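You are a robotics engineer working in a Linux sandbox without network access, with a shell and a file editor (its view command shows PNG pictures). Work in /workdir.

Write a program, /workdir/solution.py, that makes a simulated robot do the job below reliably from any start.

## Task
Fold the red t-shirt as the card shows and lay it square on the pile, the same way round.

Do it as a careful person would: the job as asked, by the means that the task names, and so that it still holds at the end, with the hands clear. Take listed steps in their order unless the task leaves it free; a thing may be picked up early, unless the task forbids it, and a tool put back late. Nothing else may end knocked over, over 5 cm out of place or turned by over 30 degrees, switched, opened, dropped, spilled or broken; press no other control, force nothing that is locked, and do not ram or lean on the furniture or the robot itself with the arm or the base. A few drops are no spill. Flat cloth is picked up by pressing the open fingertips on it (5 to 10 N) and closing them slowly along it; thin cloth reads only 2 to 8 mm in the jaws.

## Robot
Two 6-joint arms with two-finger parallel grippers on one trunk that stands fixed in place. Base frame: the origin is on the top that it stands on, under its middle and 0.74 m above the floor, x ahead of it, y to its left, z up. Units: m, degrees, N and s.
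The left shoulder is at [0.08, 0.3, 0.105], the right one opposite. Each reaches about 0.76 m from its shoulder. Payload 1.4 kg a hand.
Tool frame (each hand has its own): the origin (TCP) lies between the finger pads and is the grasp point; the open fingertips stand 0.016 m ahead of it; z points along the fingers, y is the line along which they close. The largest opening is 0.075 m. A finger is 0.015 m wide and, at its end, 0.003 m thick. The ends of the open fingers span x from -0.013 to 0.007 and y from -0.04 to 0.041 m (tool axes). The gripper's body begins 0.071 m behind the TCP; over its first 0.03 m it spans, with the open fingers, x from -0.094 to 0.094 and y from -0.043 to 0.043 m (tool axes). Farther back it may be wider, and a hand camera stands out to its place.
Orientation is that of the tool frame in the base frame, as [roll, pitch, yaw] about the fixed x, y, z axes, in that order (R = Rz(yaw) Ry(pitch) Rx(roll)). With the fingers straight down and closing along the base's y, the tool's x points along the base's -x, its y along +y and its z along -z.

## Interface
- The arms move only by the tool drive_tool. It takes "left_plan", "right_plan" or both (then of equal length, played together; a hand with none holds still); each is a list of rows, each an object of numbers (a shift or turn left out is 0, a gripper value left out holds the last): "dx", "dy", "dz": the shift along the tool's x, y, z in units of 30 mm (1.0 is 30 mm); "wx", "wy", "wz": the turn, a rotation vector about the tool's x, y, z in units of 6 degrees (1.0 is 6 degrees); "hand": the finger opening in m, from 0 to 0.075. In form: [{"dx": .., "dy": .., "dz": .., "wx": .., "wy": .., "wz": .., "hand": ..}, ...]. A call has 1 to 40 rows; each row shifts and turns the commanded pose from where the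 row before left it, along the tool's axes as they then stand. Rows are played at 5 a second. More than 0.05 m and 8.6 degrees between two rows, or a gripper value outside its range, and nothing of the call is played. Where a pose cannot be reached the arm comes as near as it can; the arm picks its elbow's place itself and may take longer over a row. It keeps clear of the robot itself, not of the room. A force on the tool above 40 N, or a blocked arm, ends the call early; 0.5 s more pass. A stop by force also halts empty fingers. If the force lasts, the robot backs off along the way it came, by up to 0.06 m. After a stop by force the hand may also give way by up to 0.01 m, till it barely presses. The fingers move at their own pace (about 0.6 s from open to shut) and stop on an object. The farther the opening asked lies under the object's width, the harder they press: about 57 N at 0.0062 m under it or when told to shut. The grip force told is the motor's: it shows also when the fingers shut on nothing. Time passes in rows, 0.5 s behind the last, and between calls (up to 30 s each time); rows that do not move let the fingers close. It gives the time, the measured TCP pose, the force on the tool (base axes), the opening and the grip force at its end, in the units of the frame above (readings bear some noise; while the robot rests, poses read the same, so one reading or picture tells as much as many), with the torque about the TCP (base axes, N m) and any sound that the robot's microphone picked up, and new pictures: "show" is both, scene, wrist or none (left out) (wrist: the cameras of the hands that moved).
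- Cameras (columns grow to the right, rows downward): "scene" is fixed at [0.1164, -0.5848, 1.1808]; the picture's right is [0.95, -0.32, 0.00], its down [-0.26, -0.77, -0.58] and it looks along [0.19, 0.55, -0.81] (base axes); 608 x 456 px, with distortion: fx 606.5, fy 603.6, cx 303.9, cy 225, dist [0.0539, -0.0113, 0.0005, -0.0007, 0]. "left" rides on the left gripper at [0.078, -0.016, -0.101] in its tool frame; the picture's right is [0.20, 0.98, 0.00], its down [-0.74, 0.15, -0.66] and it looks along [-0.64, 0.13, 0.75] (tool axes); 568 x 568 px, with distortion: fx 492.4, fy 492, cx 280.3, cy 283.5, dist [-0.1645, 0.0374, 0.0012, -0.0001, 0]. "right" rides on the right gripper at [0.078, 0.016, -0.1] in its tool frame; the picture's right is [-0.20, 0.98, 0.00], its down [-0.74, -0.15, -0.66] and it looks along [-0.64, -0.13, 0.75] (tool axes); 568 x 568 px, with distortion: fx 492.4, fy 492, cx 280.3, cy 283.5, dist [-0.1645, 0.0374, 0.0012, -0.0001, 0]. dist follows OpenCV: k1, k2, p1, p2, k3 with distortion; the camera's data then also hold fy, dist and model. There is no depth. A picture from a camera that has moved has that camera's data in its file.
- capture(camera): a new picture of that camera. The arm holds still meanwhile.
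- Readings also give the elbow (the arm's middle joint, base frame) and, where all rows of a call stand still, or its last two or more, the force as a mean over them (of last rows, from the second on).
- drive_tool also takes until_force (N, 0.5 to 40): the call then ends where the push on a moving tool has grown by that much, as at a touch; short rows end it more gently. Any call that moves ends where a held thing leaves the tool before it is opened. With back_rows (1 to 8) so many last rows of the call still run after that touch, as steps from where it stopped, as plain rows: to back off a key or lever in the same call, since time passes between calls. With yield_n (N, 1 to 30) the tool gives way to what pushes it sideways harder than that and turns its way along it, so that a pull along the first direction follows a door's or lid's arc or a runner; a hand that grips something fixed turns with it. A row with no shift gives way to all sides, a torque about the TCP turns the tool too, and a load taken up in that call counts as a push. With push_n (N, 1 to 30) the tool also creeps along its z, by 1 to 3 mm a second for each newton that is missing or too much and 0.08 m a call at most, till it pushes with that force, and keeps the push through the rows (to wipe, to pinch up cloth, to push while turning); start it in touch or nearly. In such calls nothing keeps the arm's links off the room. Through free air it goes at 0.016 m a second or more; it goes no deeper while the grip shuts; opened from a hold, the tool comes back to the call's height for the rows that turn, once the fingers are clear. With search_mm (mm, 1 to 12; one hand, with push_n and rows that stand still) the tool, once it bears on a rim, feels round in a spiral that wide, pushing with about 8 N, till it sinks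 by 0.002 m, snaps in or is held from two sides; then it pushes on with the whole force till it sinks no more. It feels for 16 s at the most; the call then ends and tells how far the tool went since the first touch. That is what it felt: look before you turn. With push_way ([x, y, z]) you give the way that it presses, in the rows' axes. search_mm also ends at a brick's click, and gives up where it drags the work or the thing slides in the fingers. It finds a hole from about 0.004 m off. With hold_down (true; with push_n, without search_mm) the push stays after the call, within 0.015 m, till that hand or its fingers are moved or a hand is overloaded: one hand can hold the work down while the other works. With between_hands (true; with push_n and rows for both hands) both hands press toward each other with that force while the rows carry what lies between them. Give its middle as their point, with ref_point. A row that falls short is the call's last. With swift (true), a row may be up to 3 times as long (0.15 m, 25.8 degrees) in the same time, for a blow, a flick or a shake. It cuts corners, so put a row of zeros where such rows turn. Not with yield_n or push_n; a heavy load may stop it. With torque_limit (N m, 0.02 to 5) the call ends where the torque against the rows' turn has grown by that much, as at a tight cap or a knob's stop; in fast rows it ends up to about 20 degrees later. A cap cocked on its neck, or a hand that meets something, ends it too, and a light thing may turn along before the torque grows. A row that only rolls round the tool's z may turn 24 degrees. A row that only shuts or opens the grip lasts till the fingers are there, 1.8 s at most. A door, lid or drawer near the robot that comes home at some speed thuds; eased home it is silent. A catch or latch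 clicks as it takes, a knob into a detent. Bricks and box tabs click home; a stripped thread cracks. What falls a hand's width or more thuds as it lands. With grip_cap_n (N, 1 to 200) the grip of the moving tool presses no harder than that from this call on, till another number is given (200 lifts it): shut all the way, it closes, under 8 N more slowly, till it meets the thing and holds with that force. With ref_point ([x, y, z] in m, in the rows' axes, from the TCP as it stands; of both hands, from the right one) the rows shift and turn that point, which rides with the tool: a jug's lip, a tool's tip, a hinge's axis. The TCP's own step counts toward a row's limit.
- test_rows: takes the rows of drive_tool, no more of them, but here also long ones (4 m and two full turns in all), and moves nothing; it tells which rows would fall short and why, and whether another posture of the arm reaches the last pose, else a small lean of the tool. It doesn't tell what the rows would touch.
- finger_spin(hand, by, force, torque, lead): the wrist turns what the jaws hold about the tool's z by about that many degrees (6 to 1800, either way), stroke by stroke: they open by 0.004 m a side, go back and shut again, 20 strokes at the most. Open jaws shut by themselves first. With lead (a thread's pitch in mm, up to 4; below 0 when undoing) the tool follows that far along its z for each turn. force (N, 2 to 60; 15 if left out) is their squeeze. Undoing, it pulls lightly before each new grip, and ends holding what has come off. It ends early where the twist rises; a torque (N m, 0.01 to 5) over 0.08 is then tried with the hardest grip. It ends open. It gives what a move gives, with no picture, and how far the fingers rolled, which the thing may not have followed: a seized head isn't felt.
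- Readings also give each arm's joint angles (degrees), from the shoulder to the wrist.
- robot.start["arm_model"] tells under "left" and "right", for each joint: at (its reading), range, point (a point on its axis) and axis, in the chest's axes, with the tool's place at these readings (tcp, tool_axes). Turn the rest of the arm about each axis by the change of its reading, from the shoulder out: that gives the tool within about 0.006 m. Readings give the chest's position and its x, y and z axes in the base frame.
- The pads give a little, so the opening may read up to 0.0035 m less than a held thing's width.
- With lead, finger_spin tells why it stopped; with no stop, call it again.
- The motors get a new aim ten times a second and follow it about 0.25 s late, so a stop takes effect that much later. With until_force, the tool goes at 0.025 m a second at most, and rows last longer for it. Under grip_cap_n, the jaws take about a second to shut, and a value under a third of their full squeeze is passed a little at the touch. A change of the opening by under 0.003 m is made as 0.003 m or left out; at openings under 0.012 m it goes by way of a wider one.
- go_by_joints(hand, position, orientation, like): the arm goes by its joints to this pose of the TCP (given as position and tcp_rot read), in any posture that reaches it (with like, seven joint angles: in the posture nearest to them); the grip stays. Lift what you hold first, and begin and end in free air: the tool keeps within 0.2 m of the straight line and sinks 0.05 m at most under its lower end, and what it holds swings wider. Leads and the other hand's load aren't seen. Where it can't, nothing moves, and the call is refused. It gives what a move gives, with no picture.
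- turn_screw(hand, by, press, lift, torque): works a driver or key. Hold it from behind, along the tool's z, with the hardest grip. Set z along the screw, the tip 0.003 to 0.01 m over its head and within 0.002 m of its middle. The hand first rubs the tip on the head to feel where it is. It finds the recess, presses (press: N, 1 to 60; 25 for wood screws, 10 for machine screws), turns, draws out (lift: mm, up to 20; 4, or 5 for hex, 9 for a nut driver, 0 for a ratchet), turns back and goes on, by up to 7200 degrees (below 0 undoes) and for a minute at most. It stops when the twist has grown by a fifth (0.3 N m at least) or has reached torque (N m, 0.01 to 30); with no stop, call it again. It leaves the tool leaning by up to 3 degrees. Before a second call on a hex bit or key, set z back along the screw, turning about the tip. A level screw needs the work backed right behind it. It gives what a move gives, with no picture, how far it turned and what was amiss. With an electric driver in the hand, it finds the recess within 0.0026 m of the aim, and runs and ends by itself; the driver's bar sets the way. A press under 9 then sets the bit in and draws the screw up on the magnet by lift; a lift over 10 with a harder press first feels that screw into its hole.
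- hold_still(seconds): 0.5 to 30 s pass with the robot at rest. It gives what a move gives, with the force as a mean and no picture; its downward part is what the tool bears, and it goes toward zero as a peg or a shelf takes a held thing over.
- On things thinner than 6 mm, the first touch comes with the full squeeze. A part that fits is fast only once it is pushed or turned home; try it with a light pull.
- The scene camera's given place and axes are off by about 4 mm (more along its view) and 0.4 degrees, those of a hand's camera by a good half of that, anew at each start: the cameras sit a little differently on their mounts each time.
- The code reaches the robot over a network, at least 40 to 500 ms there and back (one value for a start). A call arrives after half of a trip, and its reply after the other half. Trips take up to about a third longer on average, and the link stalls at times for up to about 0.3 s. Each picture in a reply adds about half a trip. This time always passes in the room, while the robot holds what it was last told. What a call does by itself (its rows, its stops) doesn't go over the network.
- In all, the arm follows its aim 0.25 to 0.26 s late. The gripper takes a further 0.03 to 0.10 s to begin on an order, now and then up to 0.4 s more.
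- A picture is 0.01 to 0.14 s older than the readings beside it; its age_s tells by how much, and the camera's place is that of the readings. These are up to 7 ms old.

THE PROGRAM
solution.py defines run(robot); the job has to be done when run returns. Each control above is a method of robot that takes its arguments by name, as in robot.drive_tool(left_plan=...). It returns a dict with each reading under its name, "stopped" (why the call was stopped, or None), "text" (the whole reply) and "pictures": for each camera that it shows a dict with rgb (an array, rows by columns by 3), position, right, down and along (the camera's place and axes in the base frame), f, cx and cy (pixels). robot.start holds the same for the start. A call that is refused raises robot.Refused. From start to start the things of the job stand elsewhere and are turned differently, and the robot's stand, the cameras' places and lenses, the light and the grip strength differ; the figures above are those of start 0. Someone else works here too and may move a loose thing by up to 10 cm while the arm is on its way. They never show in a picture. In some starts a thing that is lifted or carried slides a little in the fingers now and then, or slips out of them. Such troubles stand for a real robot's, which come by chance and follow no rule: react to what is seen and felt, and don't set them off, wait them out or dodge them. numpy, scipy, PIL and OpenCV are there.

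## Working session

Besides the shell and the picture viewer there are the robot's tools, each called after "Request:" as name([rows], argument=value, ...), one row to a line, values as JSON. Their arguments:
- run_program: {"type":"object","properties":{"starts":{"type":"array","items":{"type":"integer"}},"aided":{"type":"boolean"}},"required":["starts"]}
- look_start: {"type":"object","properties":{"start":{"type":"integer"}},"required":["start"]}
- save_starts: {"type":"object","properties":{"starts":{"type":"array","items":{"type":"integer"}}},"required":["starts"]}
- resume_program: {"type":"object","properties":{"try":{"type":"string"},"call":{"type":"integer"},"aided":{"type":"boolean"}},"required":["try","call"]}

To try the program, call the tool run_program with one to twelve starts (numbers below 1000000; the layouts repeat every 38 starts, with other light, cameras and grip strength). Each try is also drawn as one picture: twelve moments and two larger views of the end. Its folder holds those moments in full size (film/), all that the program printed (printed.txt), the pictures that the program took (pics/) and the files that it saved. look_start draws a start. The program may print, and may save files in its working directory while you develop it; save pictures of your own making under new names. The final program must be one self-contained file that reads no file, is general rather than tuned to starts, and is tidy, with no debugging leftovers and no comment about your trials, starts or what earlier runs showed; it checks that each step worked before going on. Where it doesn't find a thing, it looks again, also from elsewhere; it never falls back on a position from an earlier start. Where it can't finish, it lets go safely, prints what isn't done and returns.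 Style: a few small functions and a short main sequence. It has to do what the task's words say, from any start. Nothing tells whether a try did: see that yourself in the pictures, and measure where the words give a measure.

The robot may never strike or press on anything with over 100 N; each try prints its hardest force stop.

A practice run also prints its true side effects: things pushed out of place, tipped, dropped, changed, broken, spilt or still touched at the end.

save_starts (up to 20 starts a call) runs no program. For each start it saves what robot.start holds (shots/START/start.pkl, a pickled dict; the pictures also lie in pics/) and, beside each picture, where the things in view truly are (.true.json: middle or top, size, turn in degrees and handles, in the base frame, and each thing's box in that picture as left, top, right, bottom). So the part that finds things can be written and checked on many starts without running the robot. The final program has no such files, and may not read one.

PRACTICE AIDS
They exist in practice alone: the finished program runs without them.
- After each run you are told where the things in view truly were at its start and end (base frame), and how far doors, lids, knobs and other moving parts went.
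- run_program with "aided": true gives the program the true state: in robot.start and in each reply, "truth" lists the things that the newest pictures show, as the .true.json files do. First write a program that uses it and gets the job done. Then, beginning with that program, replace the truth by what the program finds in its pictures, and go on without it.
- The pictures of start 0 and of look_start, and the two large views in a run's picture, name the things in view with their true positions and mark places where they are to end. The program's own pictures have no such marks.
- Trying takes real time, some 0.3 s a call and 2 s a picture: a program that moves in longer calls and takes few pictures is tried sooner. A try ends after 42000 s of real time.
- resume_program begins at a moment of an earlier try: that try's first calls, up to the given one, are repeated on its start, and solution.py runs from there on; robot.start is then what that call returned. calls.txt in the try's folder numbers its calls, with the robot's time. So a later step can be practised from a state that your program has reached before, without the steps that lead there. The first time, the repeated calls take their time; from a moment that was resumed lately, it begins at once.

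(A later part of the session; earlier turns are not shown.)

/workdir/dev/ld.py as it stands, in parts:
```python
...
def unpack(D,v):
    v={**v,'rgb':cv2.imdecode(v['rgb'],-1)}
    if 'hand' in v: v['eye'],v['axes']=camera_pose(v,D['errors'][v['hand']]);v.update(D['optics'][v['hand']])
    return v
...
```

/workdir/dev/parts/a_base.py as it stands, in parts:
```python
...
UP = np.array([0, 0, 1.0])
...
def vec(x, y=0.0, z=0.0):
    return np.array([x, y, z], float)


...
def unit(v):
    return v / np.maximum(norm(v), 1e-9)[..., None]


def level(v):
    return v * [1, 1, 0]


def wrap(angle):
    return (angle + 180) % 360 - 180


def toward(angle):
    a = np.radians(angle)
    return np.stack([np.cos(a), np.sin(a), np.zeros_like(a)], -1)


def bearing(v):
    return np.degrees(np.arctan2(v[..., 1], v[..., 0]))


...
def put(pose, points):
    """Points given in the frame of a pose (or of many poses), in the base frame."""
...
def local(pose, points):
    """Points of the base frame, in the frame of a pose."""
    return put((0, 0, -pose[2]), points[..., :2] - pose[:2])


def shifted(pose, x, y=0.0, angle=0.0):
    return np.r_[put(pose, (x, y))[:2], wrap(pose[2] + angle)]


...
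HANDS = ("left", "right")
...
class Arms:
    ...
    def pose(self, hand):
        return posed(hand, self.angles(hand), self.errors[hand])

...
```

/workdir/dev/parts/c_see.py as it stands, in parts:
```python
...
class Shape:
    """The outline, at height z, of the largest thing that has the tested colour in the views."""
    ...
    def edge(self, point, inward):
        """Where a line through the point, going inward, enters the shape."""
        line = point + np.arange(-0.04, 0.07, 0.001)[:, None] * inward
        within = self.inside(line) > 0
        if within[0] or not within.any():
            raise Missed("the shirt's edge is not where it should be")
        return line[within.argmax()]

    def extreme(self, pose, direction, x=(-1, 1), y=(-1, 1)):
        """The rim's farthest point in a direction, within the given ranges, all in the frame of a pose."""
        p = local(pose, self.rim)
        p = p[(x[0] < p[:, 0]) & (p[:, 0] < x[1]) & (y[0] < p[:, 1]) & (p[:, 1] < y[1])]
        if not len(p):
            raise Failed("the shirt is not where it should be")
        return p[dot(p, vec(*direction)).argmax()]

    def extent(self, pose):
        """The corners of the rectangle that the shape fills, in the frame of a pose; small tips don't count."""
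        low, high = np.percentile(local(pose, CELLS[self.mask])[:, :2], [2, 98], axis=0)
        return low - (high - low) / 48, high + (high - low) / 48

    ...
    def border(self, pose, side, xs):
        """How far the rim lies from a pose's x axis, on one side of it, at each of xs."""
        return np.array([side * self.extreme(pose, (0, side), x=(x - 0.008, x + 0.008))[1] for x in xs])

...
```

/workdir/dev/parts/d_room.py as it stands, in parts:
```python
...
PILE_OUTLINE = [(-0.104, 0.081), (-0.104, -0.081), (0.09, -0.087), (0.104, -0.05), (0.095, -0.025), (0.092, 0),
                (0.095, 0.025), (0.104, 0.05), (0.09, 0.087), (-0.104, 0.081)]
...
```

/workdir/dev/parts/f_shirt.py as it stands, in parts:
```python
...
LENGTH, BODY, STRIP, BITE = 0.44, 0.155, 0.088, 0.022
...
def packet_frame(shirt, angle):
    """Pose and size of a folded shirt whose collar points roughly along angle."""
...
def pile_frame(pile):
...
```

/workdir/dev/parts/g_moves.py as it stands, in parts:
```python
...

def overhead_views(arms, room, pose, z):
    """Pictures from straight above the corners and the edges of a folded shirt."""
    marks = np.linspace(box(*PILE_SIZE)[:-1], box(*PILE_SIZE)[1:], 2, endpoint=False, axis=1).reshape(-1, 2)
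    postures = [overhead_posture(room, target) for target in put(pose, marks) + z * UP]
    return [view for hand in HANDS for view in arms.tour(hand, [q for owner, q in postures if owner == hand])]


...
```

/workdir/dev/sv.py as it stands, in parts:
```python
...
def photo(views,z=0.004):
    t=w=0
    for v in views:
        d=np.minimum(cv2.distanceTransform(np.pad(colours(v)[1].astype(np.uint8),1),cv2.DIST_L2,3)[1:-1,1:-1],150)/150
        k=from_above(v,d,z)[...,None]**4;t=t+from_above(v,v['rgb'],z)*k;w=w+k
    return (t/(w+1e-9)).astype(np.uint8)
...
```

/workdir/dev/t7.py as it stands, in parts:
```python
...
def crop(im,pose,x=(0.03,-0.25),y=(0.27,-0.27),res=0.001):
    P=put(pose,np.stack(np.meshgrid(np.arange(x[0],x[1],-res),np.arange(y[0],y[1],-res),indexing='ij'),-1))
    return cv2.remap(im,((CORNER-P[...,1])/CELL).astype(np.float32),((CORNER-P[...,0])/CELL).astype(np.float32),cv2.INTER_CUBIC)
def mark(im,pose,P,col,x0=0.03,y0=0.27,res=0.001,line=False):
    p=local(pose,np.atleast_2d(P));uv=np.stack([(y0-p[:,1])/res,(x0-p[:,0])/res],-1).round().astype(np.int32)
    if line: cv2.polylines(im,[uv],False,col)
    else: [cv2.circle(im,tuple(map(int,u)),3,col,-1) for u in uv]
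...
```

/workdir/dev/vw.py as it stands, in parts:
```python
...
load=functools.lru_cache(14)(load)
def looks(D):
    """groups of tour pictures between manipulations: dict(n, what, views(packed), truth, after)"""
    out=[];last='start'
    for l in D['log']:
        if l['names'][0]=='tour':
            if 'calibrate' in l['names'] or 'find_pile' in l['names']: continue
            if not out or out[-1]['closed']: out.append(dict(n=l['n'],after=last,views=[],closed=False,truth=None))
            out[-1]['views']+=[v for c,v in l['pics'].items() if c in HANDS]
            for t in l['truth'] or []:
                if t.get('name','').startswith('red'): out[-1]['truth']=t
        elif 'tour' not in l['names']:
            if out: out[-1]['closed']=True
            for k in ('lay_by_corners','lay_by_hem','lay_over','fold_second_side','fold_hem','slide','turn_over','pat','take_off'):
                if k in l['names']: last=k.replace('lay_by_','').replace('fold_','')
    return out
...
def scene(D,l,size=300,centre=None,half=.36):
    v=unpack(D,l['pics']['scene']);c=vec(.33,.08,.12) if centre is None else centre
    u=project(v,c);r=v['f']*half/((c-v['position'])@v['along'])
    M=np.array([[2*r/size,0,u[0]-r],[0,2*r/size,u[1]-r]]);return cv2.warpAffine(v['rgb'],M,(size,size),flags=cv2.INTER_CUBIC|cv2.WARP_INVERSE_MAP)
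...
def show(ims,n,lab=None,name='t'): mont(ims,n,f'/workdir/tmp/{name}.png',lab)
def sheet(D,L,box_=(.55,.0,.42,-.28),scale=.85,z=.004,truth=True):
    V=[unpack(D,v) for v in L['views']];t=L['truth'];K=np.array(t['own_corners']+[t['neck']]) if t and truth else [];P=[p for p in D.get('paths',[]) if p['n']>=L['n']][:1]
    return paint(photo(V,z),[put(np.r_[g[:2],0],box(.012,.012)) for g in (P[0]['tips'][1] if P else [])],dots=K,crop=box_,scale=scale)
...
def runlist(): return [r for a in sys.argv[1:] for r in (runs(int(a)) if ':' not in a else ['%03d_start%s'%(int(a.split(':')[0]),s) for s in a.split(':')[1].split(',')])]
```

```bash
cd /workdir/dev; grep -n "PILE_OUTLINE\|PILE_FACE\|STACK_TOP" parts/d_room.py; cat > t86.py <<'E'
# the pile's outline before the lay, in the true blue's frame
from vw import *
I=lambda v:np.round(np.ravel(v)*1e3).astype(int).tolist()
ims=[];lab=[]
for r in runlist():
    D=load(r);G=D['log']
    for i,l in enumerate(G):
        if l['names'][:2]!=['pinch','turn_over']: continue
        O=[x for x in G[:i] if x['names'][:3]==['tour','overhead_views','turn_over']][-8:];C=[x for x in G[:i] if x['names'][0]=='tour' and x['n']<O[0]['n']][-3:]
        t=next(t for x in O for t in x['truth'] if 'blue' in t['name']);g=np.r_[t['centre'][:2],t['yaw']+90]
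        V=[unpack(D,v) for x in O for v in x['pics'].values()];W=[unpack(D,v) for x in C for v in x['pics'].values()]
        sh=Shape(V,is_blue,.035,doubt=1);p=pile_frame(sh);s2=Shape(W,is_blue,.035,doubt=.1);q=pile_frame(s2)
        print(r[1:].replace('start',''),''.join(c[0] for x in O for c in x['pics']),I(local(g,p)[:2]),'%.1f'%wrap(p[2]-g[2]),'ext',I(sh.extent(g)),'close',list(C[0]['pics'])[0][0],I(local(g,q)[:2]),I(s2.extent(g)),'yaw',int(g[2]))
        half=.15;im=crop(photo(V,.035,12),g,(half,-half),(half*.88,-half*.88),.001);m=lambda P,c,**k:mark(im,g,P,c,half,half*.88,.001,**k)
        m(sh.rim,(255,255,255),line=True);m(put(p,PILE_OUTLINE),(255,0,0),line=True);ims+=[im];lab+=[r[1:].replace('start','')]
show(ims[:12],6,lab[:12])
E
python t86.py 48 47
```

```text
3:PILE_SIZE, PILE_FACE = (0.22, 0.18), (0.21, 0.172)
4:PILE_TOP, STACK_TOP, LOW_THING, CARD_HEIGHT = 0.042, 0.064, 0.09, 0.27
5:PILE_OUTLINE = [(-0.104, 0.081), (-0.104, -0.081), (0.09, -0.087), (0.104, -0.05), (0.095, -0.025), (0.092, 0),
48_278 llllllll [2, 0] -0.2 ext [-104, -87, 106, 87] close l [6, 0] [-98, -86, 104, 86] yaw 173
48_279 lllllllr [-12, 3] -0.6 ext [-119, -83, 93, 90] close l [-7, 4] [-110, -81, 92, 89] yaw 162
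48_280 lllllllr [-5, -6] 0.6 ext [-113, -93, 99, 81] close l [1, -6] [-102, -90, 98, 78] yaw 164
48_282 lllllllr [6, -1] -0.2 ext [-100, -87, 111, 87] close l [10, -1] [-94, -87, 109, 86] yaw 184
48_283 llllllll [6, -3] 0.1 ext [-101, -89, 109, 85] close l [10, -3] [-94, -88, 109, 82] yaw 155
48_284 llllllll [-12, -4] 1.0 ext [-117, -92, 94, 82] close l [-3, -7] [-106, -92, 94, 79] yaw 171
48_284 llllllll [-10, -4] 0.7 ext [-116, -92, 95, 82] close l [-4, -8] [-108, -92, 94, 75] yaw 162
48_285 llllllll [6, 0] 0.2 ext [-100, -86, 111, 88] close l [9, 0] [-95, -86, 110, 86] yaw 170
48_286 llllllll [-2, 0] 0.1 ext [-108, -87, 103, 87] close l [5, -1] [-98, -86, 101, 86] yaw 166
48_287 llllllll [-2, 4] 0.7 ext [-109, -83, 102, 91] close l [1, 5] [-103, -80, 100, 91] yaw 159
48_288 llllllll [-1, 2] -0.2 ext [-107, -85, 104, 88] close l [4, 2] [-100, -84, 102, 87] yaw 165
48_289 llllllll [-1, 4] -0.3 ext [-107, -82, 105, 91] close l [7, 5] [-96, -80, 104, 91] yaw 155
47_266 llllllll [-1, 2] 0.3 ext [-108, -85, 104, 88] close l [5, 2] [-98, -83, 102, 87] yaw 155
47_268 llllllll [-7, -4] 0.7 ext [-113, -91, 98, 82] close l [-1, -5] [-105, -90, 97, 80] yaw 146
47_269 llllllll [-2, -2] 1.2 ext [-108, -90, 103, 84] close l [4, -3] [-98, -88, 99, 83] yaw 153
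47_270 llllllll [-3, 1] 0.9 ext [-109, -86, 103, 88] close l [6, 1] [-98, -84, 102, 86] yaw 155
47_271 llllllll [8, 8] -0.5 ext [-98, -79, 111, 96] close l [11, 8] [-94, -78, 110, 94] yaw 143
47_272 lllllllr [-1, -12] -0.8 ext [-107, -99, 104, 76] close l [6, -10] [-97, -96, 102, 75] yaw 126
47_273 llllllll [-1, 3] 0.1 ext [-108, -84, 102, 90] close l [5, 4] [-99, -82, 101, 89] yaw 143
47_274 llllllll [4, 2] 1.2 ext [-103, -85, 108, 89] close l [9, 1] [-95, -85, 107, 87] yaw 144
47_275 llllllll [-4, 3] 0.6 ext [-110, -83, 101, 90] close l [2, 4] [-101, -80, 99, 88] yaw 141
47_276 llllllll [1, 5] 0.0 ext [-105, -81, 106, 93] close l [9, 6] [-94, -79, 105, 91] yaw 153
47_276 lllllllr [0, 6] -0.9 ext [-107, -80, 104, 94] close l [7, 8] [-96, -77, 103, 92] yaw 142
47_277 lllllrrr [3, -2] 1.5 ext [-104, -90, 108, 85] close r [-2, -3] [-104, -88, 93, 83] yaw 5
```

View /workdir/tmp/t.png

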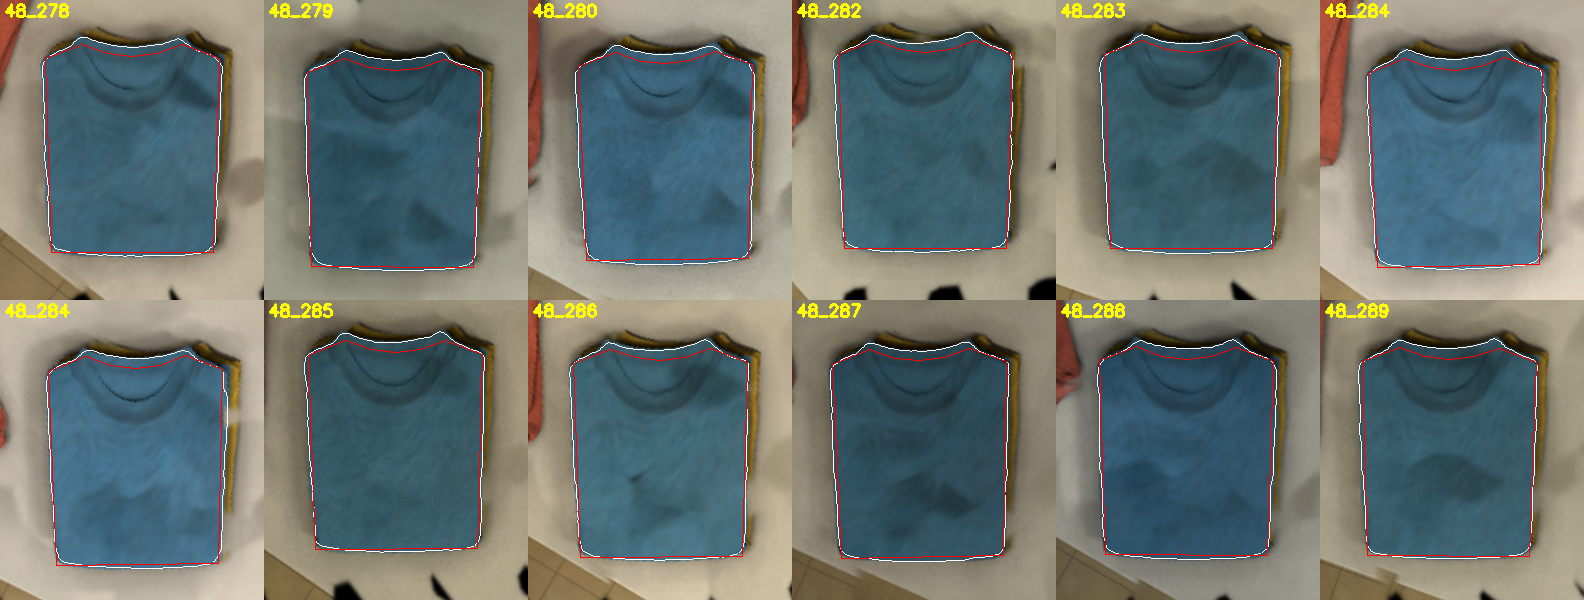

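```bash
cd /workdir/dev; cat > t87.py <<'E'
# hem fold: measured strip length, landing, packet length and slant; sides-only frame before the flip
from vw import *
I=lambda v:np.round(np.ravel(v)*1e3).astype(int).tolist()
def sides(sh,pose,xs):
    l,r=sh.border(pose,1,xs),sh.border(pose,-1,xs);s,o=np.polyfit(xs,(l-r)/2,1);return shifted(pose,0,o,np.degrees(s))
R=[]
for r in runlist():
    D=load(r);L=looks(D);G=D['log']
    for k,x in enumerate(L):
        if x['after']!='hem' or L[k-1]['after']!='second_side': continue
        try:
            s=L[k-1];t=s['truth'];K=np.array(t['own_corners']+[t['neck']]);near_=np.r_[K[4,:2],bearing(K[4]-K[:2].mean(0))]
            sh=Shape([unpack(D,v) for v in s['views']],is_red,.006,.1);xs=np.linspace(0.05-LENGTH,-.05,10);st=sides(sh,near_,xs)
            top=sh.extreme(st,(1,0))[0];C=np.array([sh.extreme(st,(-1,q)) for q in (1,-1)]);T=[p for p in D['paths'] if p['n']>=s['n']][0]['tips'];a,b=local(st,T[1]),local(st,T[-3]);o=np.argsort(-a[:,1]);a,b=a[o],b[o]
            ext=sh.extent(st);mid=local(st,sh.edge(put(st,vec(top)),toward(st[2]+180)))[0]
            j=next(j for j in range(k,len(L)) if L[j]['after']=='turn_over');p=L[j-1];t=p['truth'];nk=np.array(t['neck']);ce=np.array(t['centre'])
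            ps=Shape([unpack(D,v) for v in p['views'][-3:]],is_red,.012,.1);pose,size=packet_frame(ps,bearing(nk-ce));sp=sides(ps,pose,np.linspace(-.08,.06,8))
            e=local(sp,np.array([ps.edge(q,toward(sp[2])) for q in put(sp,[(-size[0]/2,y) for y in (.068,-.068)])]))
            f=L[j];t2=f['truth'];fs=Shape([unpack(D,v) for v in f['views'][:3]],is_red,.054,.1);fp,fz=packet_frame(fs,bearing(np.array(t2['neck'])-t2['centre']));fsp=sides(fs,fp,np.linspace(-.08,.06,8))
            row=[top-C[:,0].mean(),top-mid,mid-a[:,0].mean(),mid-b[:,0].mean(),size[0],fz[0]];R+=[row]
            print(r[1:].replace('start',''),'L,tip,pinch,land,size,final',I(row),'da',I(a[0,0]-a[1,0]),'slant',I(e[0,0]-e[1,0]),'turn %.0f'%wrap(sp[2]-pose[2]),'nk',I([local(q,nk)[1]-local(q,ce)[1]+local(q,ps.centre)[1] for q in (pose,sp)]),'strip nk',I(local(st,K[4])[1]),'w',I([size[1],fz[1]]))
        except (Failed,StopIteration) as e: print(r,e)
R=np.array(R)*1e3;np.set_printoptions(precision=2,suppress=True);print(R.mean(0),R.std(0));print(np.corrcoef(R.T)[-2:])
for y in (4,5):
    A=np.c_[R[:,[2,3]]-R[:,[2,3]].mean(0),np.ones(len(R))];c=np.linalg.lstsq(A,R[:,y],rcond=None)[0];print(c,(A@c-R[:,y]).std())
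E
python t87.py 48 47
```

```text
48_278 L,tip,pinch,land,size,final [435, 19, 406, 38, 205, 220] da [2] slant [0] turn -0 nk [9, 10] strip nk [-7] w [180, 180]
48_279 L,tip,pinch,land,size,final [424, 6, 408, 62, 210, 247] da [-4] slant [-6] turn -0 nk [12, 14] strip nk [13] w [179, 168]
48_280 L,tip,pinch,land,size,final [404, 13, 386, 76, 212, 212] da [-8] slant [-8] turn -1 nk [0, 2] strip nk [-2] w [170, 174]
48_282 L,tip,pinch,land,size,final [432, 12, 407, 48, 210, 230] da [-2] slant [9] turn 1 nk [20, 17] strip nk [-2] w [182, 182]
48_283 L,tip,pinch,land,size,final [432, 13, 409, 47, 205, 205] da [2] slant [6] turn 2 nk [11, 8] strip nk [-4] w [183, 204]
48_284 L,tip,pinch,land,size,final [431, 24, 399, 59, 228, 246] da [-1] slant [-9] turn -1 nk [-7, -5] strip nk [-11] w [180, 176]
48_284 L,tip,pinch,land,size,final [420, 3, 407, 69, 219, 247] da [12] slant [-4] turn -1 nk [-30, -28] strip nk [-23] w [185, 173]
48_285 L,tip,pinch,land,size,final [423, 15, 404, 55, 203, 225] da [3] slant [-3] turn -0 nk [7, 7] strip nk [-6] w [169, 192]
48_286 L,tip,pinch,land,size,final [426, 9, 409, 57, 205, 216] da [-2] slant [-4] turn 0 nk [11, 10] strip nk [-8] w [179, 173]
48_287 L,tip,pinch,land,size,final [430, 9, 413, 53, 212, 225] da [1] slant [-11] turn -2 nk [4, 9] strip nk [0] w [182, 185]
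48_288 L,tip,pinch,land,size,final [427, 10, 408, 56, 216, 242] da [3] slant [-3] turn -1 nk [4, 6] strip nk [-12] w [179, 177]
48_289 L,tip,pinch,land,size,final [433, 12, 410, 48, 212, 231] da [6] slant [4] turn 0 nk [6, 5] strip nk [-6] w [179, 199]
47_266 L,tip,pinch,land,size,final [426, 10, 406, 56, 205, 233] da [6] slant [-2] turn -0 nk [10, 10] strip nk [-5] w [184, 186]
47_268 L,tip,pinch,land,size,final [430, 14, 407, 48, 209, 222] da [-2] slant [1] turn 0 nk [-6, -6] strip nk [-3] w [172, 174]
47_269 L,tip,pinch,land,size,final [431, 12, 409, 50, 206, 222] da [-5] slant [-7] turn -1 nk [4, 5] strip nk [-6] w [175, 172]
47_270 L,tip,pinch,land,size,final [434, 13, 414, 45, 212, 224] da [2] slant [-7] turn -0 nk [-7, -7] strip nk [-12] w [176, 169]
47_271 L,tip,pinch,land,size,final [432, 9, 418, 51, 211, 219] da [7] slant [-2] turn -0 nk [-7, -7] strip nk [-19] w [177, 189]
47_272 L,tip,pinch,land,size,final [432, 17, 405, 43, 199, 226] da [0] slant [11] turn -0 nk [4, 5] strip nk [4] w [177, 174]
47_273 L,tip,pinch,land,size,final [423, 11, 403, 57, 204, 224] da [-8] slant [8] turn 1 nk [6, 5] strip nk [-1] w [170, 180]
47_274 L,tip,pinch,land,size,final [428, 5, 415, 60, 209, 223] da [-12] slant [-3] turn 0 nk [26, 25] strip nk [10] w [184, 173]
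47_275 L,tip,pinch,land,size,final [433, 9, 414, 50, 208, 204] da [0] slant [0] turn -0 nk [8, 9] strip nk [-6] w [185, 173]
47_276 L,tip,pinch,land,size,final [418, 6, 404, 69, 206, 219] da [3] slant [-11] turn 1 nk [20, 18] strip nk [-4] w [188, 189]
47_276 L,tip,pinch,land,size,final [416, 10, 401, 66, 210, 232] da [16] slant [9] turn 0 nk [2, 2] strip nk [-12] w [183, 177]
47_277 L,tip,pinch,land,size,final [411, 18, 385, 63, 218, 198] da [20] slant [8] turn -0 nk [-9, -9] strip nk [-12] w [186, 175]
[426.28  11.63 406.12  55.28 209.71 224.62] [ 7.67  4.64  7.68  9.02  5.93 12.58]
[[-0.18  0.16 -0.26  0.39  1.    0.37]
 [ 0.13 -0.15  0.18  0.14  0.37  1.  ]]
[ -0.05   0.23 209.71] 5.453392678142064
[  0.59   0.47 224.62] 11.864087388093337
```

```bash
cd /workdir/dev; cat parts/b_cal.py; sed -n 190,218p parts/a_base.py; sed -n 345,370p parts/a_base.py
```

```text
# ------------------------------------------------------------------------------------------------- calibration

# Spread of an arm's errors: six joint offsets, the turn and the shift of its camera, the shift of its foot.
ERROR_SPREAD = np.array([0.5, 0.15, 0.15, 3, 2, 3] + [0.25] * 3 + [0.0015] * 3 + [0.008] * 2)
TABLE_VIEWS = np.array([[22, -15, 88, 76, -45, -110], [-5, -5, 85, 72, -45, -110], [-12, -25, 95, 78, -45, -110]])
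ROOM_VIEWS = np.array([[-19, 3, 85, 66, -27, -80], [0, -15, 83, 78, -59, -100], [4, -13, 101, 76, -10, -90],
                       [14, -29, 95, 74, 14, -97], [7, -27, 86, 78, 11, -87], [14, -28, 83, 79, 34, -101],
                       [-25, -27, 103, 77, 51, -99]])


def mirrored(hand, postures):
    """Postures of the left arm, for either arm."""
    return postures * np.array([SIDE[hand], 1, 1, 1, SIDE[hand], SIDE[hand]], float)


def camera_pose(view, errors):
    tip, axes = posed(view["hand"], view["q"], errors)
    return tip + axes @ (view["mount"][0] + errors[9:12]), axes @ view["mount"][1] @ turn(errors[6:9])


def largest(mask, weight=1.0):
    """The connected part of a mask that has the most weight."""
    labels = ndimage.label(mask)[0]
    return (labels == np.bincount(labels.ravel(), (mask * weight).ravel()).argmax()) & mask


def optics(views):
    """The pixels of a hand's camera that its own dark fingers leave free, and the colour that white has in it."""
    bright = np.percentile([cv2.blur(view["rgb"], (5, 5)).max(2) for view in views], 85, axis=0)
    bright[-1] = 0
    fingers = np.maximum.accumulate(largest(bright < 0.6 * np.median(bright[:len(bright) // 2])), 0)
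    pixels = np.concatenate([view["rgb"][::8, ::8].reshape(-1, 3) for view in views])
    white = np.median(pixels[pixels[:, 1] >= np.percentile(pixels[:, 1], 78)], 0)
    return {"unhidden": cv2.dilate(fingers.astype(np.uint8), np.ones((13, 13))) == 0, "white": white}


def features(view):
    """Rays (in camera axes) and descriptors of a picture's marked spots."""
    grey = cv2.createCLAHE(3, (6, 6)).apply(cv2.GaussianBlur(view["rgb"][..., 0], (0, 0), 0.8))
    spots, marks = cv2.SIFT_create(1500, contrastThreshold=0.012).detectAndCompute(
        grey, 255 * view["unhidden"].astype(np.uint8))
    if len(spots) < 2:
        return np.ones((2, 3)), np.zeros((2, 128), np.float32)
    lens = np.array([[view["f"], 0, view["cx"]], [0, view["fy"], view["cy"]], [0, 0, 1]])
    rays = cv2.undistortPointsIter(np.array([[spot.pt] for spot in spots]), lens, np.array(view["dist"]),
                                   None, None, (3, 20, 1e-9))[:, 0]
    return np.c_[rays, np.ones(len(rays))], np.sqrt(marks / marks.sum(1, keepdims=True))


def matches(views):
    """For each pair of views, their numbers and the rays of the spots that both show."""
    found, pairs = [features(view) for view in views], []
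    for i, (rays, marks) in enumerate(found):
        for j, (other_rays, other_marks) in enumerate(found[:i]):
            likeness = marks @ other_marks.T
            best, second = likeness.argmax(1), np.partition(likeness, -2, 1)[:, -2]
            mutual = likeness.argmax(0)[best] == np.arange(len(best))
            good = mutual & (1 - likeness.max(1) < 0.6 * (1 - second))
            good &= norm(rays - other_rays[best]) > 0.01
            pairs.append((i, j, rays[good], other_rays[best[good]]))
    return pairs


def consistent(pairs):
    """A sample of the matches that agree on one camera motion per pair of views."""
    kept = []
    for i, j, a, b in pairs:
        if len(a) < 12:
            continue
        agree = cv2.findEssentialMat(a[:, :2], b[:, :2], np.eye(3), cv2.RANSAC, 0.999, 0.002)[1]
        if agree is not None and agree.sum() > max(11, len(a) / 2):
            kept += [(i, j, a[k], b[k]) for k in np.random.default_rng(0).permutation(np.flatnonzero(agree))[:50]]
    if len(kept) < 200:
        raise Failed("the cameras show too little to calibrate the arms")
    return [np.array(column) for column in zip(*kept)]


def fit_errors(views, pairs):
    """The arms' errors that make the rays of matched spots meet."""
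    i, j, a, b = consistent(pairs)

    def errors(scaled):
        return dict(zip(HANDS, scaled.reshape(2, -1) * ERROR_SPREAD))

    def misses(scaled):
        eyes, axes = map(np.array, zip(*[camera_pose(view, errors(scaled)[view["hand"]]) for view in views]))
        line, u, w = unit(eyes[j] - eyes[i]), dot(axes[i], a[:, None]), dot(axes[j], b[:, None])
        m, n = np.cross(line, u), np.cross(line, w)
        return dot(m, w) / np.sqrt(dot(m, m) + dot(n, n) + 1e-4) * views[0]["f"]

    scaled, eye = np.zeros(2 * len(ERROR_SPREAD)), np.eye(2 * len(ERROR_SPREAD))
    for round_ in range(10):
        miss = misses(scaled)
        weight = 0.4 / np.sqrt(1 + (miss / max(0.5, 8 / 2 ** round_)) ** 2)
        slopes = np.array([(misses(scaled + 1e-3 * e) - miss) * weight / 1e-3 for e in eye])
        scaled -= np.linalg.solve(slopes @ slopes.T + eye, slopes @ (miss * weight) + scaled)
    return errors(scaled)


def orbit(hand, centre):
    """Postures that show a thing on the table from several sides."""
    side, postures = SIDE[hand], []
    for swing, z, back, tilt in ((-70, .2, .07, 0), (-35, .15, .08, -10), (0, .2, .1, 0), (35, .15, .08, -10),
                                 (70, .2, .07, 0), (30, .2, .15, 20), (-30, .23, .15, 20)):
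        tip = centre - back * toward(bearing(centre - BASE[hand]) + side * swing)
        tip = vec(np.clip(tip[0], 0.19, 0.5), side * np.clip(side * tip[1], -0.15, 0.22), z)
        out = bearing(tip - BASE[hand])
        postures.append(reach(hand, tip, tool(out + np.clip(wrap(bearing(centre - tip) - out), -80, 80), tilt)))
    return postures


def calibrate(arms):
    """Looks round the room and at the shirt, learns the arms' errors, and returns the views and their matches."""
    views = []
    for hand in HANDS:
        views += arms.tour(hand, mirrored(hand, np.r_[TABLE_VIEWS, ROOM_VIEWS]))
        arms.optics[hand] = optics([view for view in views if view["hand"] == hand])
    centre = Shape([arms.placed(view) for view in views], is_red, 0.03, doubt=0.5).centre
    for hand in HANDS:
        views += arms.tour(hand, orbit(hand, centre))
        arms.optics[hand] = optics([view for view in views if view["hand"] == hand])
    views = [arms.placed(view) for view in views]
    pairs = matches(views)
    arms.errors = fit_errors(views, pairs)
    return [arms.placed(view) for view in views], pairs




def levers(hand, q, back=0.0):
    """Each joint's lever for a downward force at the fingertips, or a little back from them."""
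    tip, axes, (shoulder, elbow, end, wrist, normal, across) = chain(hand, q)
    pivots = ((shoulder, UP), (shoulder, across), (elbow, across), (end, across), (wrist, -normal), (wrist, axes[:, 2]))
    point = tip + (wrist + 0.06 * axes[:, 2] - tip) * back
    return np.array([dot(np.cross(point - origin, -UP), axis) for origin, axis in pivots])


def sag(hand, q):
    """How far the joints give under the hand's weight, unseen by their motors."""
    return levers(hand, q, 1.0) * [0, 1.8 * np.sin(np.radians(q[0])) ** 2, 0, 3.6, 10.8, 0]


def posed(hand, q, errors):
    """True fingertip pose at the read joint angles q."""
    tip, axes, _ = chain(hand, q + errors[:6] + sag(hand, q))
    return tip + vec(*errors[12:]), axes


# ------------------------------------------------------------------------------------------------------ motion

FRICTION = np.array([0.4, 0.9, 0.6, 0.6, 0.55, 0.45])
PLAY = np.array([0.14, 0.03, 0.03, 0.05, 0.07, 0.11])
STIFFNESS = np.array([80, 80, 80, 30, 10, 10.0])
PARKED = np.array([0, -35, 110, 75, 0, 0.0])


        self.travel(dict.fromkeys(hands, PARKED), 0.075)
        for hand in sorted(self.adrift.intersection(hands)):
            self.anchor(hand)

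    def view(self, hand):
        """The hand's newest picture with the camera's true place."""
        picture = self.reply["pictures"][hand]
        tip, axes = chain(hand, self.read(hand))[:2]
        camera = np.array([picture["right"], picture["down"], picture["along"]]).T
        return self.placed({**picture, "hand": hand, "q": self.angles(hand),
                            "mount": (axes.T @ (picture["position"] - tip), axes.T @ camera)})

    def placed(self, view):
        eye, axes = camera_pose(view, self.errors[view["hand"]])
        return {**view, "eye": eye, "axes": axes, **self.optics.get(view["hand"], {})}

    def tour(self, hand, postures):
        """Takes a picture at each posture and parks the arm again."""
        views = []
        for q in postures:
            self.travel({hand: q}, show="wrist")
            views.append(self.view(hand))
        self.park([hand])
        return views
```

```bash
cd /workdir/dev; cat > t88.py <<'E'
# scene frames of a step
from vw import *
name=sys.argv.pop(1);ims=[];lab=[]
for r in runlist():
    D=load(r)
    for l in D['log']:
        if name in l['names'] and 'scene' in l['pics']:
            t=next((t for t in l['truth'] or [] if 'red' in t['name']),None);ims+=[scene(D,l,400,np.array(t['centre'])*[1,1,0]+.06*UP if t else None,.26)];lab+=['%s #%d %s'%(r[9:],l['n'],l['names'][0])]
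show(ims,4,lab)
E
python t88.py fold_hem 48:284,280; grep -n -E "fold_hem|fold_over" ../runs/048_start284/notes.txt | grep -v tour | cut -c1-230 | head -24; grep -E "strip_place|path " ../runs/048_start284/notes.txt | cut -c1-150 | head -16
```

```text
201:#159 press_on<pinch<fold_over t=372 real=2 rows=8S l[456, 122, 89] e[3, 0, -1] F[-6, 3, -3] o0.0360 r[348, -88, 88] e[2, -3, -2] F[-2, -2, 0] o0.0357
203:#160 press_on<pinch<fold_over t=375 real=18 rows=8 l[454, 122, 1] e[1, 0, 1] F[0, 0, 9] o0.0360 r[349, -87, -1] e[3, -1, -1] F[1, 0, 10] o0.0357
204:#161 pinch<fold_over<fold_second_side t=381 real=104 rows=3 l[453, 124, 14] e[0, 2, -6] F[-2, 0, -2] o0.0038 r[347, -87, 15] e[0, -1, -5] F[0, -1, -2] o0.0029
205:#162 carry<fold_over<fold_second_side t=383 real=24 rows=7 l[361, 147, 77] e[3, 0, 0] F[3, 0, 0] o0.0038 r[297, -72, 38] e[2, 1, -2] F[2, 2, 0] o0.0029
206:#163 carry<fold_over<fold_second_side t=385 real=28 rows=8 l[276, 165, 12] e[3, -4, 4] F[3, 0, 1] o0.0038 r[256, -62, 6] e[2, 0, -2] F[1, -1, 1] o0.0029
207:#164 let_go<fold_over<fold_second_side t=387 real=21 rows=6 l[248, 175, 100] e[0, 0, 0] F[-1, 1, -3] o0.0200 r[229, -56, 100] e[1, 0, -1] F[0, -2, -2] o0.0200
208:#165 park<let_go<fold_over t=390 real=2 rows=8S l[248, 303, 202] e[-1, -1, 0] F[-1, -1, -3] o0.0745 r[255, -299, 207] e[1, -1, 0] F[1, 2, 1] o0.0748
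220:#176 press_on<pinch<fold_over t=415 real=3 rows=10S l[121, -50, 88] e[1, 0, -2] F[0, 4, -2] o0.0357 r[307, -97, 88] e[2, -4, -2] F[-5, -3, -2] o0.0360
222:#177 press_on<pinch<fold_over t=418 real=16 rows=8 l[158, -58, 4] e[3, 0, 4] F[0, -2, 12] o0.0357 r[273, -88, 2] e[4, -3, 2] F[2, -1, 9] o0.0357
223:#178 pinch<fold_over<fold_hem t=420 real=30 rows=3 l[159, -57, 16] e[4, 1, -4] F[0, -2, -1] o0.0023 r[272, -85, 20] e[3, 0, 0] F[-1, 1, -1] o0.0020
224:#179 carry<fold_over<fold_hem t=423 real=34 rows=11S l[198, 114, 147] e[1, 2, -1] F[1, 0, -1] o0.0020 r[314, 81, 146] e[3, -4, -1] F[-3, -2, -2] o0.0020
225:#180 carry<fold_over<fold_hem t=425 real=28 rows=9 l[239, 271, 19] e[2, -1, -1] F[-3, -2, 0] o0.0020 r[353, 242, 21] e[3, -1, 1] F[-6, -7, 1] o0.0020
226:#181 let_go<fold_over<fold_hem t=427 real=26 rows=6 l[242, 291, 116] e[1, 2, -1] F[2, 0, -1] o0.0200 r[361, 261, 116] e[6, 0, -1] F[0, -1, -1] o0.0200
227:#182 park<let_go<fold_over t=431 real=5 rows=14S l[248, 302, 202] e[-1, -1, 0] F[0, 1, 0] o0.0748 r[255, -298, 207] e[2, 1, 1] F[0, 0, 2] o0.0751
648:#507 press_on<pinch<fold_over t=1161 real=2 rows=9S l[475, 62, 88] e[6, 1, -2] F[-6, 4, -3] o0.0360 r[286, -121, 88] e[1, -4, -2] F[0, 1, 0] o0.0357
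650:#508 press_on<pinch<fold_over t=1163 real=16 rows=8 l[474, 61, -2] e[5, 0, -2] F[0, 0, 7] o0.0360 r[288, -118, 0] e[3, -1, 0] F[0, 0, 10] o0.0357
651:#509 pinch<fold_over<fold_second_side t=1165 real=31 rows=3 l[473, 60, 19] e[5, -2, -1] F[5, -2, 1] o0.0023 r[287, -118, 19] e[2, -1, -1] F[0, -2, -1] o0.0029
652:#510 carry<fold_over<fold_second_side t=1168 real=30 rows=9 l[362, 113, 95] e[5, 0, -3] F[2, 0, 0] o0.0023 r[242, -99, 35] e[3, -3, -2] F[2, 2, -1] o0.0029
653:#511 carry<fold_over<fold_second_side t=1170 real=34 rows=9 l[258, 157, 6] e[3, -2, -2] F[2, 0, 1] o0.0023 r[207, -83, 5] e[3, -4, -3] F[0, -3, 0] o0.0029
654:#512 let_go<fold_over<fold_second_side t=1173 real=24 rows=6 l[234, 169, 100] e[3, -1, 0] F[-2, 0, -2] o0.0203 r[185, -71, 101] e[6, -2, 1] F[-1, -2, -1] o0.0200
655:#513 park<let_go<fold_over t=1175 real=2 rows=7S l[250, 302, 200] e[1, -2, -1] F[1, -1, 0] o0.0751 r[257, -299, 206] e[4, -1, -1] F[0, 0, 1] o0.0751
665:#522 press_on<pinch<fold_over t=1196 real=4 rows=12S l[97, -25, 86] e[7, -3, -4] F[-1, 5, -2] o0.0360 r[255, -125, 90] e[4, -3, 0] F[-2, -1, 0] o0.0360
667:#523 press_on<pinch<fold_over t=1198 real=18 rows=8 l[132, -47, 4] e[7, -3, 4] F[0, 0, 12] o0.0360 r[218, -102, 3] e[4, -2, 3] F[0, 0, 9] o0.0360
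668:#524 pinch<fold_over<fold_hem t=1205 real=79 rows=3 l[132, -46, 16] e[7, -3, -4] F[0, 0, -2] o0.0020 r[220, -98, 20] e[6, 2, 0] F[0, 0, -2] o0.0026
    strip_place<prepare 39.021 [0.325, 0.345, 75.0]
    strip_place<prepare 89.966 [0.1, -0.015, -150.0]
    path pinch [0, 2, 0, 1, 1, 1, 0, 0, 0, 1, 1, 1, 1] spins [-30, 30] cpu 43 rss 572
    path pinch [0, 1, 0, 1, 1, 1, 0, 0, 1, 0, 1, 2, 2, 0] spins [165, 0] cpu 51 rss 572
    path pinch [0, 1, 0, 1, 1, 0, 0, 0, 0, 0, 1, 3, 0] spins [0, 15] cpu 53 rss 572
    path pinch [0, 0, 0, 1, 0, 0, 0, 0, 0, 0, 1, 3, 0] spins [15, 0] cpu 54 rss 572
    path pinch [0, 0, 0, 0, 0, 0, 1, 0, 1, 0] spins [0, 180] cpu 56 rss 572
    path pinch [0, 7, 1, 0, 0, 0, 3, 3, 3, 1] spins [220, 160] cpu 59 rss 572
    path bring [0, 0, 0, 0, 0, 0, 0, 0, 0, 0, 0, 0] spins [180] cpu 68 rss 746
    path bring [0, 0, 0, 0, 0, 0, 0, 0, 0, 0, 0, 0] spins [180] cpu 71 rss 768
    path pinch [1, 7, 2, 4, 6, 4, 3, 2, 1, 2, 11, 44, 10, 1] spins [195, 15] cpu 75 rss 768
    path pinch [0, 60, 0, 0, 0, 0, 0, 0] spins [180] cpu 77 rss 768
    path bring [0, 0, 0, 0, 0, 0, 0, 0, 0, 1, 0, 0] spins [195] cpu 108 rss 797
    strip_place<prepare 39.242 [0.355, 0.33, 67.5]
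    strip_place<prepare 89.74 [0.1, -0.015, -150.0]
    path pinch [0, 0, 0, 1, 1, 0, 0, 0, 0, 0, 1, 2, 1] spins [15, 180] cpu 126 rss 797
```

View /workdir/tmp/t.png

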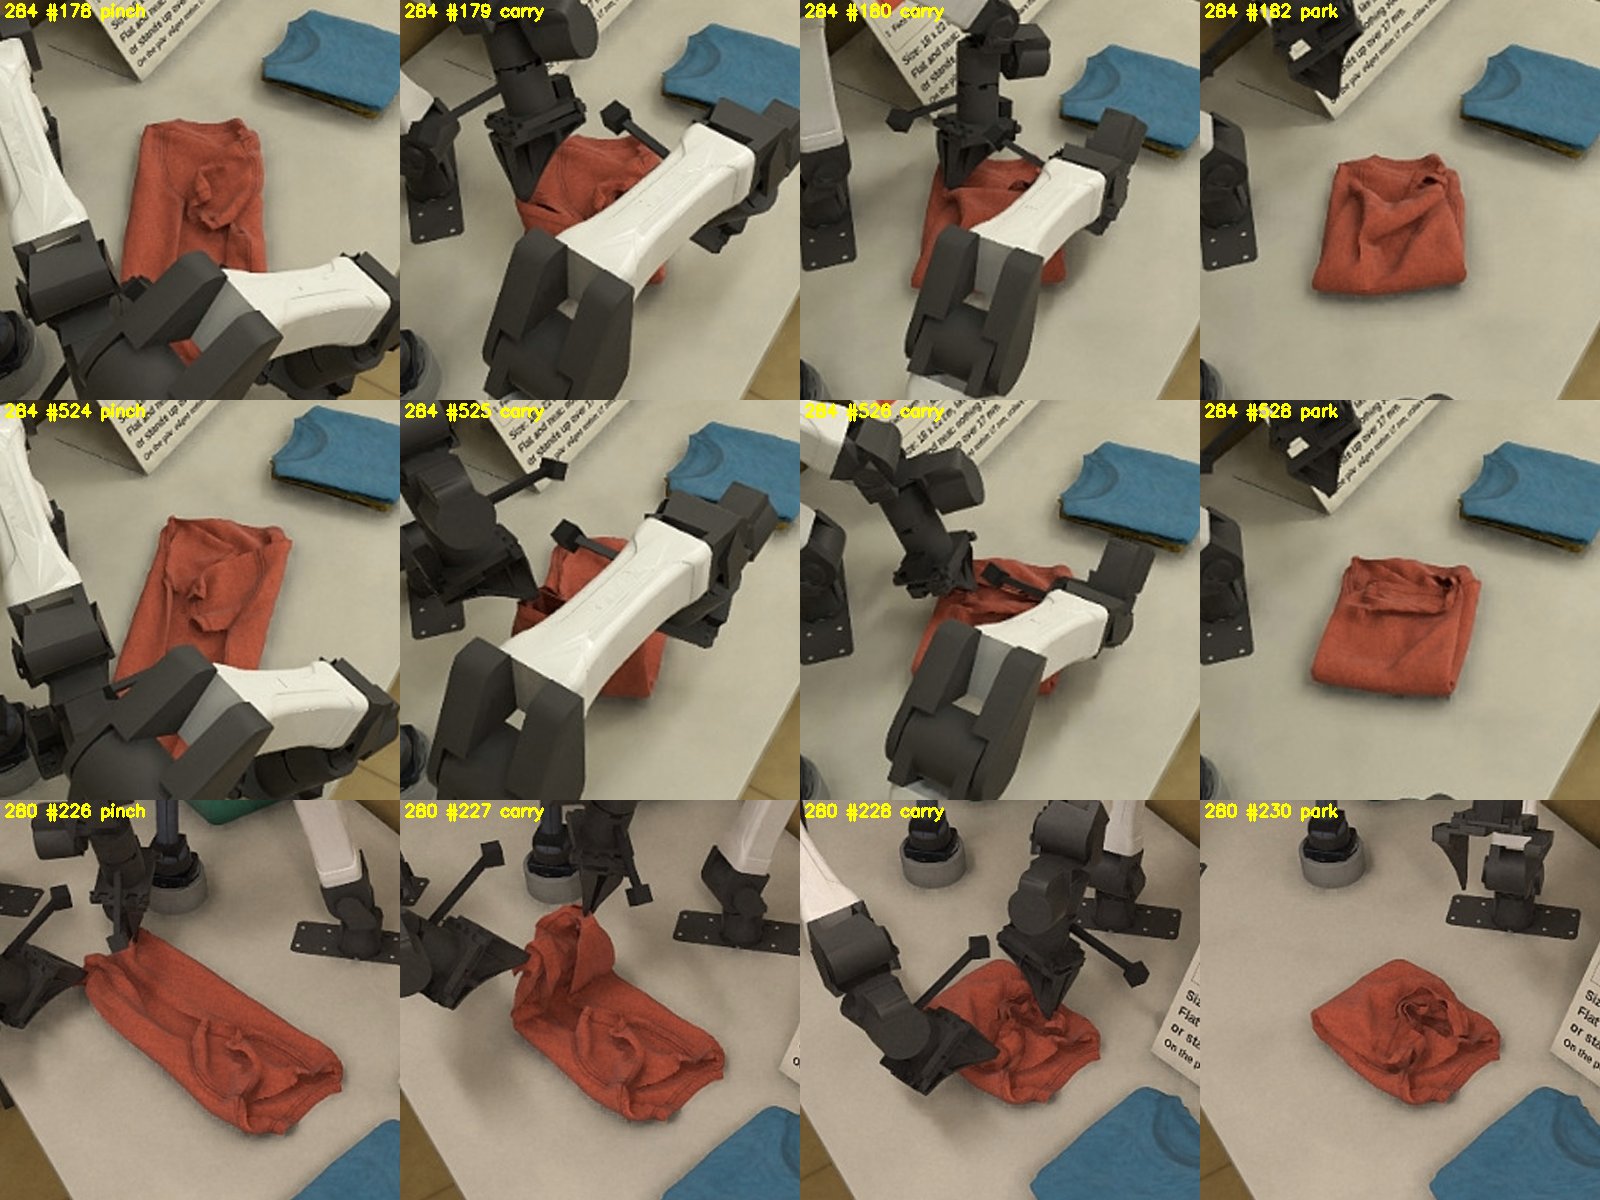

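```bash
cd /workdir/dev; cat > t89.py <<'E'
# what predicts the splay of the first flap
from vw import *
I=lambda v:np.round(np.ravel(v)).astype(int).tolist()
def sides(sh,pose,xs):
    l,r=sh.border(pose,1,xs),sh.border(pose,-1,xs);s,o=np.polyfit(xs,(l-r)/2,1);return shifted(pose,0,o,np.degrees(s)),l+r
R=[];names='gap0 short0 whem wmid wtop gapP y1P edgeL edgeR twL twR leanL leanR dL dR | y1H y2H x1H x2H y1E y2E'.replace('| ','').split()
print(' '*7,*['%5s'%n for n in names])
for r in runlist():
    D=load(r);L=looks(D);G=D['log']
    for k,x in enumerate(L):
        if x['after']!='hem' or L[k-1]['after']!='second_side': continue
        try:
            s=L[k-1];t=s['truth'];K=np.array(t['own_corners']+[t['neck']]);near_=np.r_[K[4,:2],bearing(K[4]-K[:2].mean(0))]
            sh=Shape([unpack(D,v) for v in s['views']],is_red,.006,.1);xs=np.linspace(0.05-LENGTH,-.05,10);st,w=sides(sh,near_,xs);k0=local(st,K)
            j=next(j for j in range(k,len(L)) if L[j]['after']=='turn_over');p=L[j-1];t=p['truth'];nk=np.array(t['neck']);ce=np.array(t['centre'])
            if any(y['after']=='second_side' for y in L[k:j]): continue
            ps=Shape([unpack(D,v) for v in p['views'][-3:]],is_red,.012,.1);pose,size=packet_frame(ps,bearing(nk-ce));kp=local(pose,np.array(t['own_corners']))-local(pose,ce)
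            i=next(i for i,l in enumerate(G) if l['n']>p['n'] and l['names'][:2]==['pinch','turn_over'])
            def fr(l): a,b=l['tips']['left'][0],l['tips']['right'][0];return a,b,unit(level(a-b))
            def kk(l):
                t=next(t for t in l['truth'] if 'red' in t['name']);a,b,u=fr(l);g=np.r_[((a+b)/2)[:2],bearing(a-b)-90];return local(g,np.array(t['own_corners'][:2]))
            a,b,u=fr(G[i]);ya,yb=local(pose,a)[1],local(pose,b)[1]
            if ya<0: continue
            ang=lambda l,h,c:np.degrees(np.arcsin(l['tips'][h][1][:,c]@fr(l)[2]))*(np.sign(l['tips'][h][1][:,1]@np.cross(fr(l)[2],UP)) if c==1 else 1)
            H,E=kk(G[i+1]),kk(G[i+3])
            row=np.r_[np.r_[k0[1,1]-k0[0,1],k0[1,0]-k0[0,0],w[0],w[4:6].mean(),w[-2],kp[1,1]-kp[0,1],kp[1,1],ps.border(pose,1,[-.08])-ya,ps.border(pose,-1,[-.08])+yb]*1e3,[ang(G[i+1],h,1) for h in HANDS],[ang(G[i-1],h,2) for h in HANDS],[ang(G[i+1],h,2)-ang(G[i-1],h,2) for h in HANDS],H[::-1,1]*1e3,H[::-1,0]*1e3,E[::-1,1]*1e3];R+=[row]
            print(r[1:].replace('start',''),'',*['%5d'%v for v in row])
        except (Failed,StopIteration) as e: pass
R=np.array(R);C=np.corrcoef(R.T)
for n in ('y1H','y2H','y1E','y2E'): print('%7s'%n,*['%5.1f'%v for v in C[names.index(n)]])
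E
python t89.py 48 47 40
```

```text
         gap0 short0  whem  wmid  wtop  gapP   y1P edgeL edgeR   twL   twR leanL leanR    dL    dR   y1H   y2H   x1H   x2H   y1E   y2E
48_278     48    28   161   168   170    68    43    23    31    15     5   -16    34     0     6    34   -70    53    44    38   -87
48_279     83    -3   179   171   171    79    37    26    23    15     1   -14    32     6     8    35   -50    34    19    42   -77
48_280     68    -2   153   158   165    76    36    14    24    17    12    -8    40     0     1    31   -69    55    39    30   -80
48_282     45    17   159   168   172    83    60    30    28    15     7   -32    24     2     3    72   -37    63    35    77   -50
48_283     53    13   163   169   173   102    76    19    27    17    15   -20    34    10     5    88   -69    58    29    93   -99
48_284     83    12   170   184   176    50    18    29    29    17     9   -10    41    -3     0    10   -81    23    31    36   -93
48_284     45    41   157   178   184    56    21    32    24    18    11   -22    34     2     7     5   -71    33    15    18   -93
48_285     26    19   158   162   165    80    52    16    21     3    10    -9    40    -2     1    52   -50    52    36    62   -61
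48_286     54    -3   165   172   169    68    38    22    27     3    10   -14    35    -4     5    30   -52    37    28    32   -58
48_287     65    29   173   175   171    74    37    29    29    20    13   -22    34     4     7    32   -44    31    24    53   -57
48_288     49    12   164   171   172    69    26    23    22    18    10   -21    34    -1     6    33   -73    42    35    41   -98
48_289     44    17   164   164   170    59    37    23    28   -11    12   -10    33     2     7    68   -55    56    34    74   -72
47_266     57    22   173   174   172    89    49    28    29    10     5   -29    22    41    31   107   -40    22    16   110   -50
47_268     37     0   166   166   166    59    34    22    20    26     4   -26    17    38    35    65   -29    28    15    61   -40
47_269     48    -4   168   170   170    64    31    25    21    22    -2   -27    16    45    47    48   -38     2    21    48   -53
47_270     57    24   168   172   174    59    24    26    25    13    11   -27    17    29    38    42   -49    22     7    48   -66
47_271     30    21   154   169   168    53    28    26    23   -22    14   -26    21    40    35   107     3    17    22   130   -18
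47_272     38     0   166   172   169    76    48    27    20    35    10   -26    18    42    33    91   -23    17     8   101   -27
47_273     26   -10   156   168   168    42    41    20    20    22     5   -26    17    33    35    98    -3    34    12   112   -24
47_274    101   -14   177   174   172   102    50    30    24    21     8   -28    16    36    34    53   -45    46    25    47   -66
47_275     56    -1   177   170   168    79    36    27    26    27    11   -27    18    38    36    59   -31    28     2    55   -42
47_276     85    10   164   173   176   108    59    24    27     6    14   -33    18    44    28    80   -51    22    32    76   -78
47_276     96    12   175   176   175   110    53    26    28    20    19   -35    19    43    28    67   -45    28     8    80   -56
40_231     46    22   164   172   173    87    48    24    28    34     9   -22    23    39    33    83   -59    37    14   108   -73
40_232     38     3   167   171   170    76    57    20    25    20    11   -23    22    32    31   103   -51    14    12   120   -69
40_233     52    36   173   180   184    60    21    24    26    -8    21   -19    28    37    28   100   -29    25    10    96   -52
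40_235     50    47   166   169   170    57    28    24    25    18     8   -27    17    33    34    63   -41    40     0    66   -61
40_240     44    45   164   169   166    54    23    27    25    14     5   -28    20    31    32    64   -41    19    11    67   -61
40_244     53     9   165   161   165    66    28    20    18    -5     4   -19    26    33    35    98   -35    28    19   114   -52
40_248     53     4   171   181   177    64    33    24    24    25    12   -17    25    28    34    56   -45    26     5    63   -62
40_250     57    15   173   172   167    61    20    23    19    12     3   -26    18    29    37    57   -37    34    23    68   -39
40_259     62    -1   176   169   164    75    42    22    22    -3     1   -19    21    22    24    57   -31    10    22    67   -33
    y1H  -0.3  -0.0  -0.1  -0.2  -0.1   0.2   0.4  -0.2  -0.1  -0.2   0.2  -0.4  -0.5   0.7   0.5   1.0   0.6  -0.2  -0.3   1.0   0.5
    y2H  -0.3  -0.2   0.0  -0.1  -0.3  -0.2  -0.1   0.0  -0.5  -0.2  -0.1  -0.5  -0.7   0.6   0.6   0.6   1.0  -0.4  -0.5   0.6   0.9
    y1E  -0.4   0.0  -0.1  -0.1  -0.1   0.1   0.3  -0.2  -0.1  -0.2   0.2  -0.3  -0.4   0.6   0.5   1.0   0.6  -0.2  -0.3   1.0   0.5
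    y2E  -0.3  -0.2   0.1  -0.1  -0.4  -0.2  -0.1   0.0  -0.5  -0.2  -0.2  -0.4  -0.6   0.6   0.6   0.5   0.9  -0.4  -0.4   0.5   1.0
```

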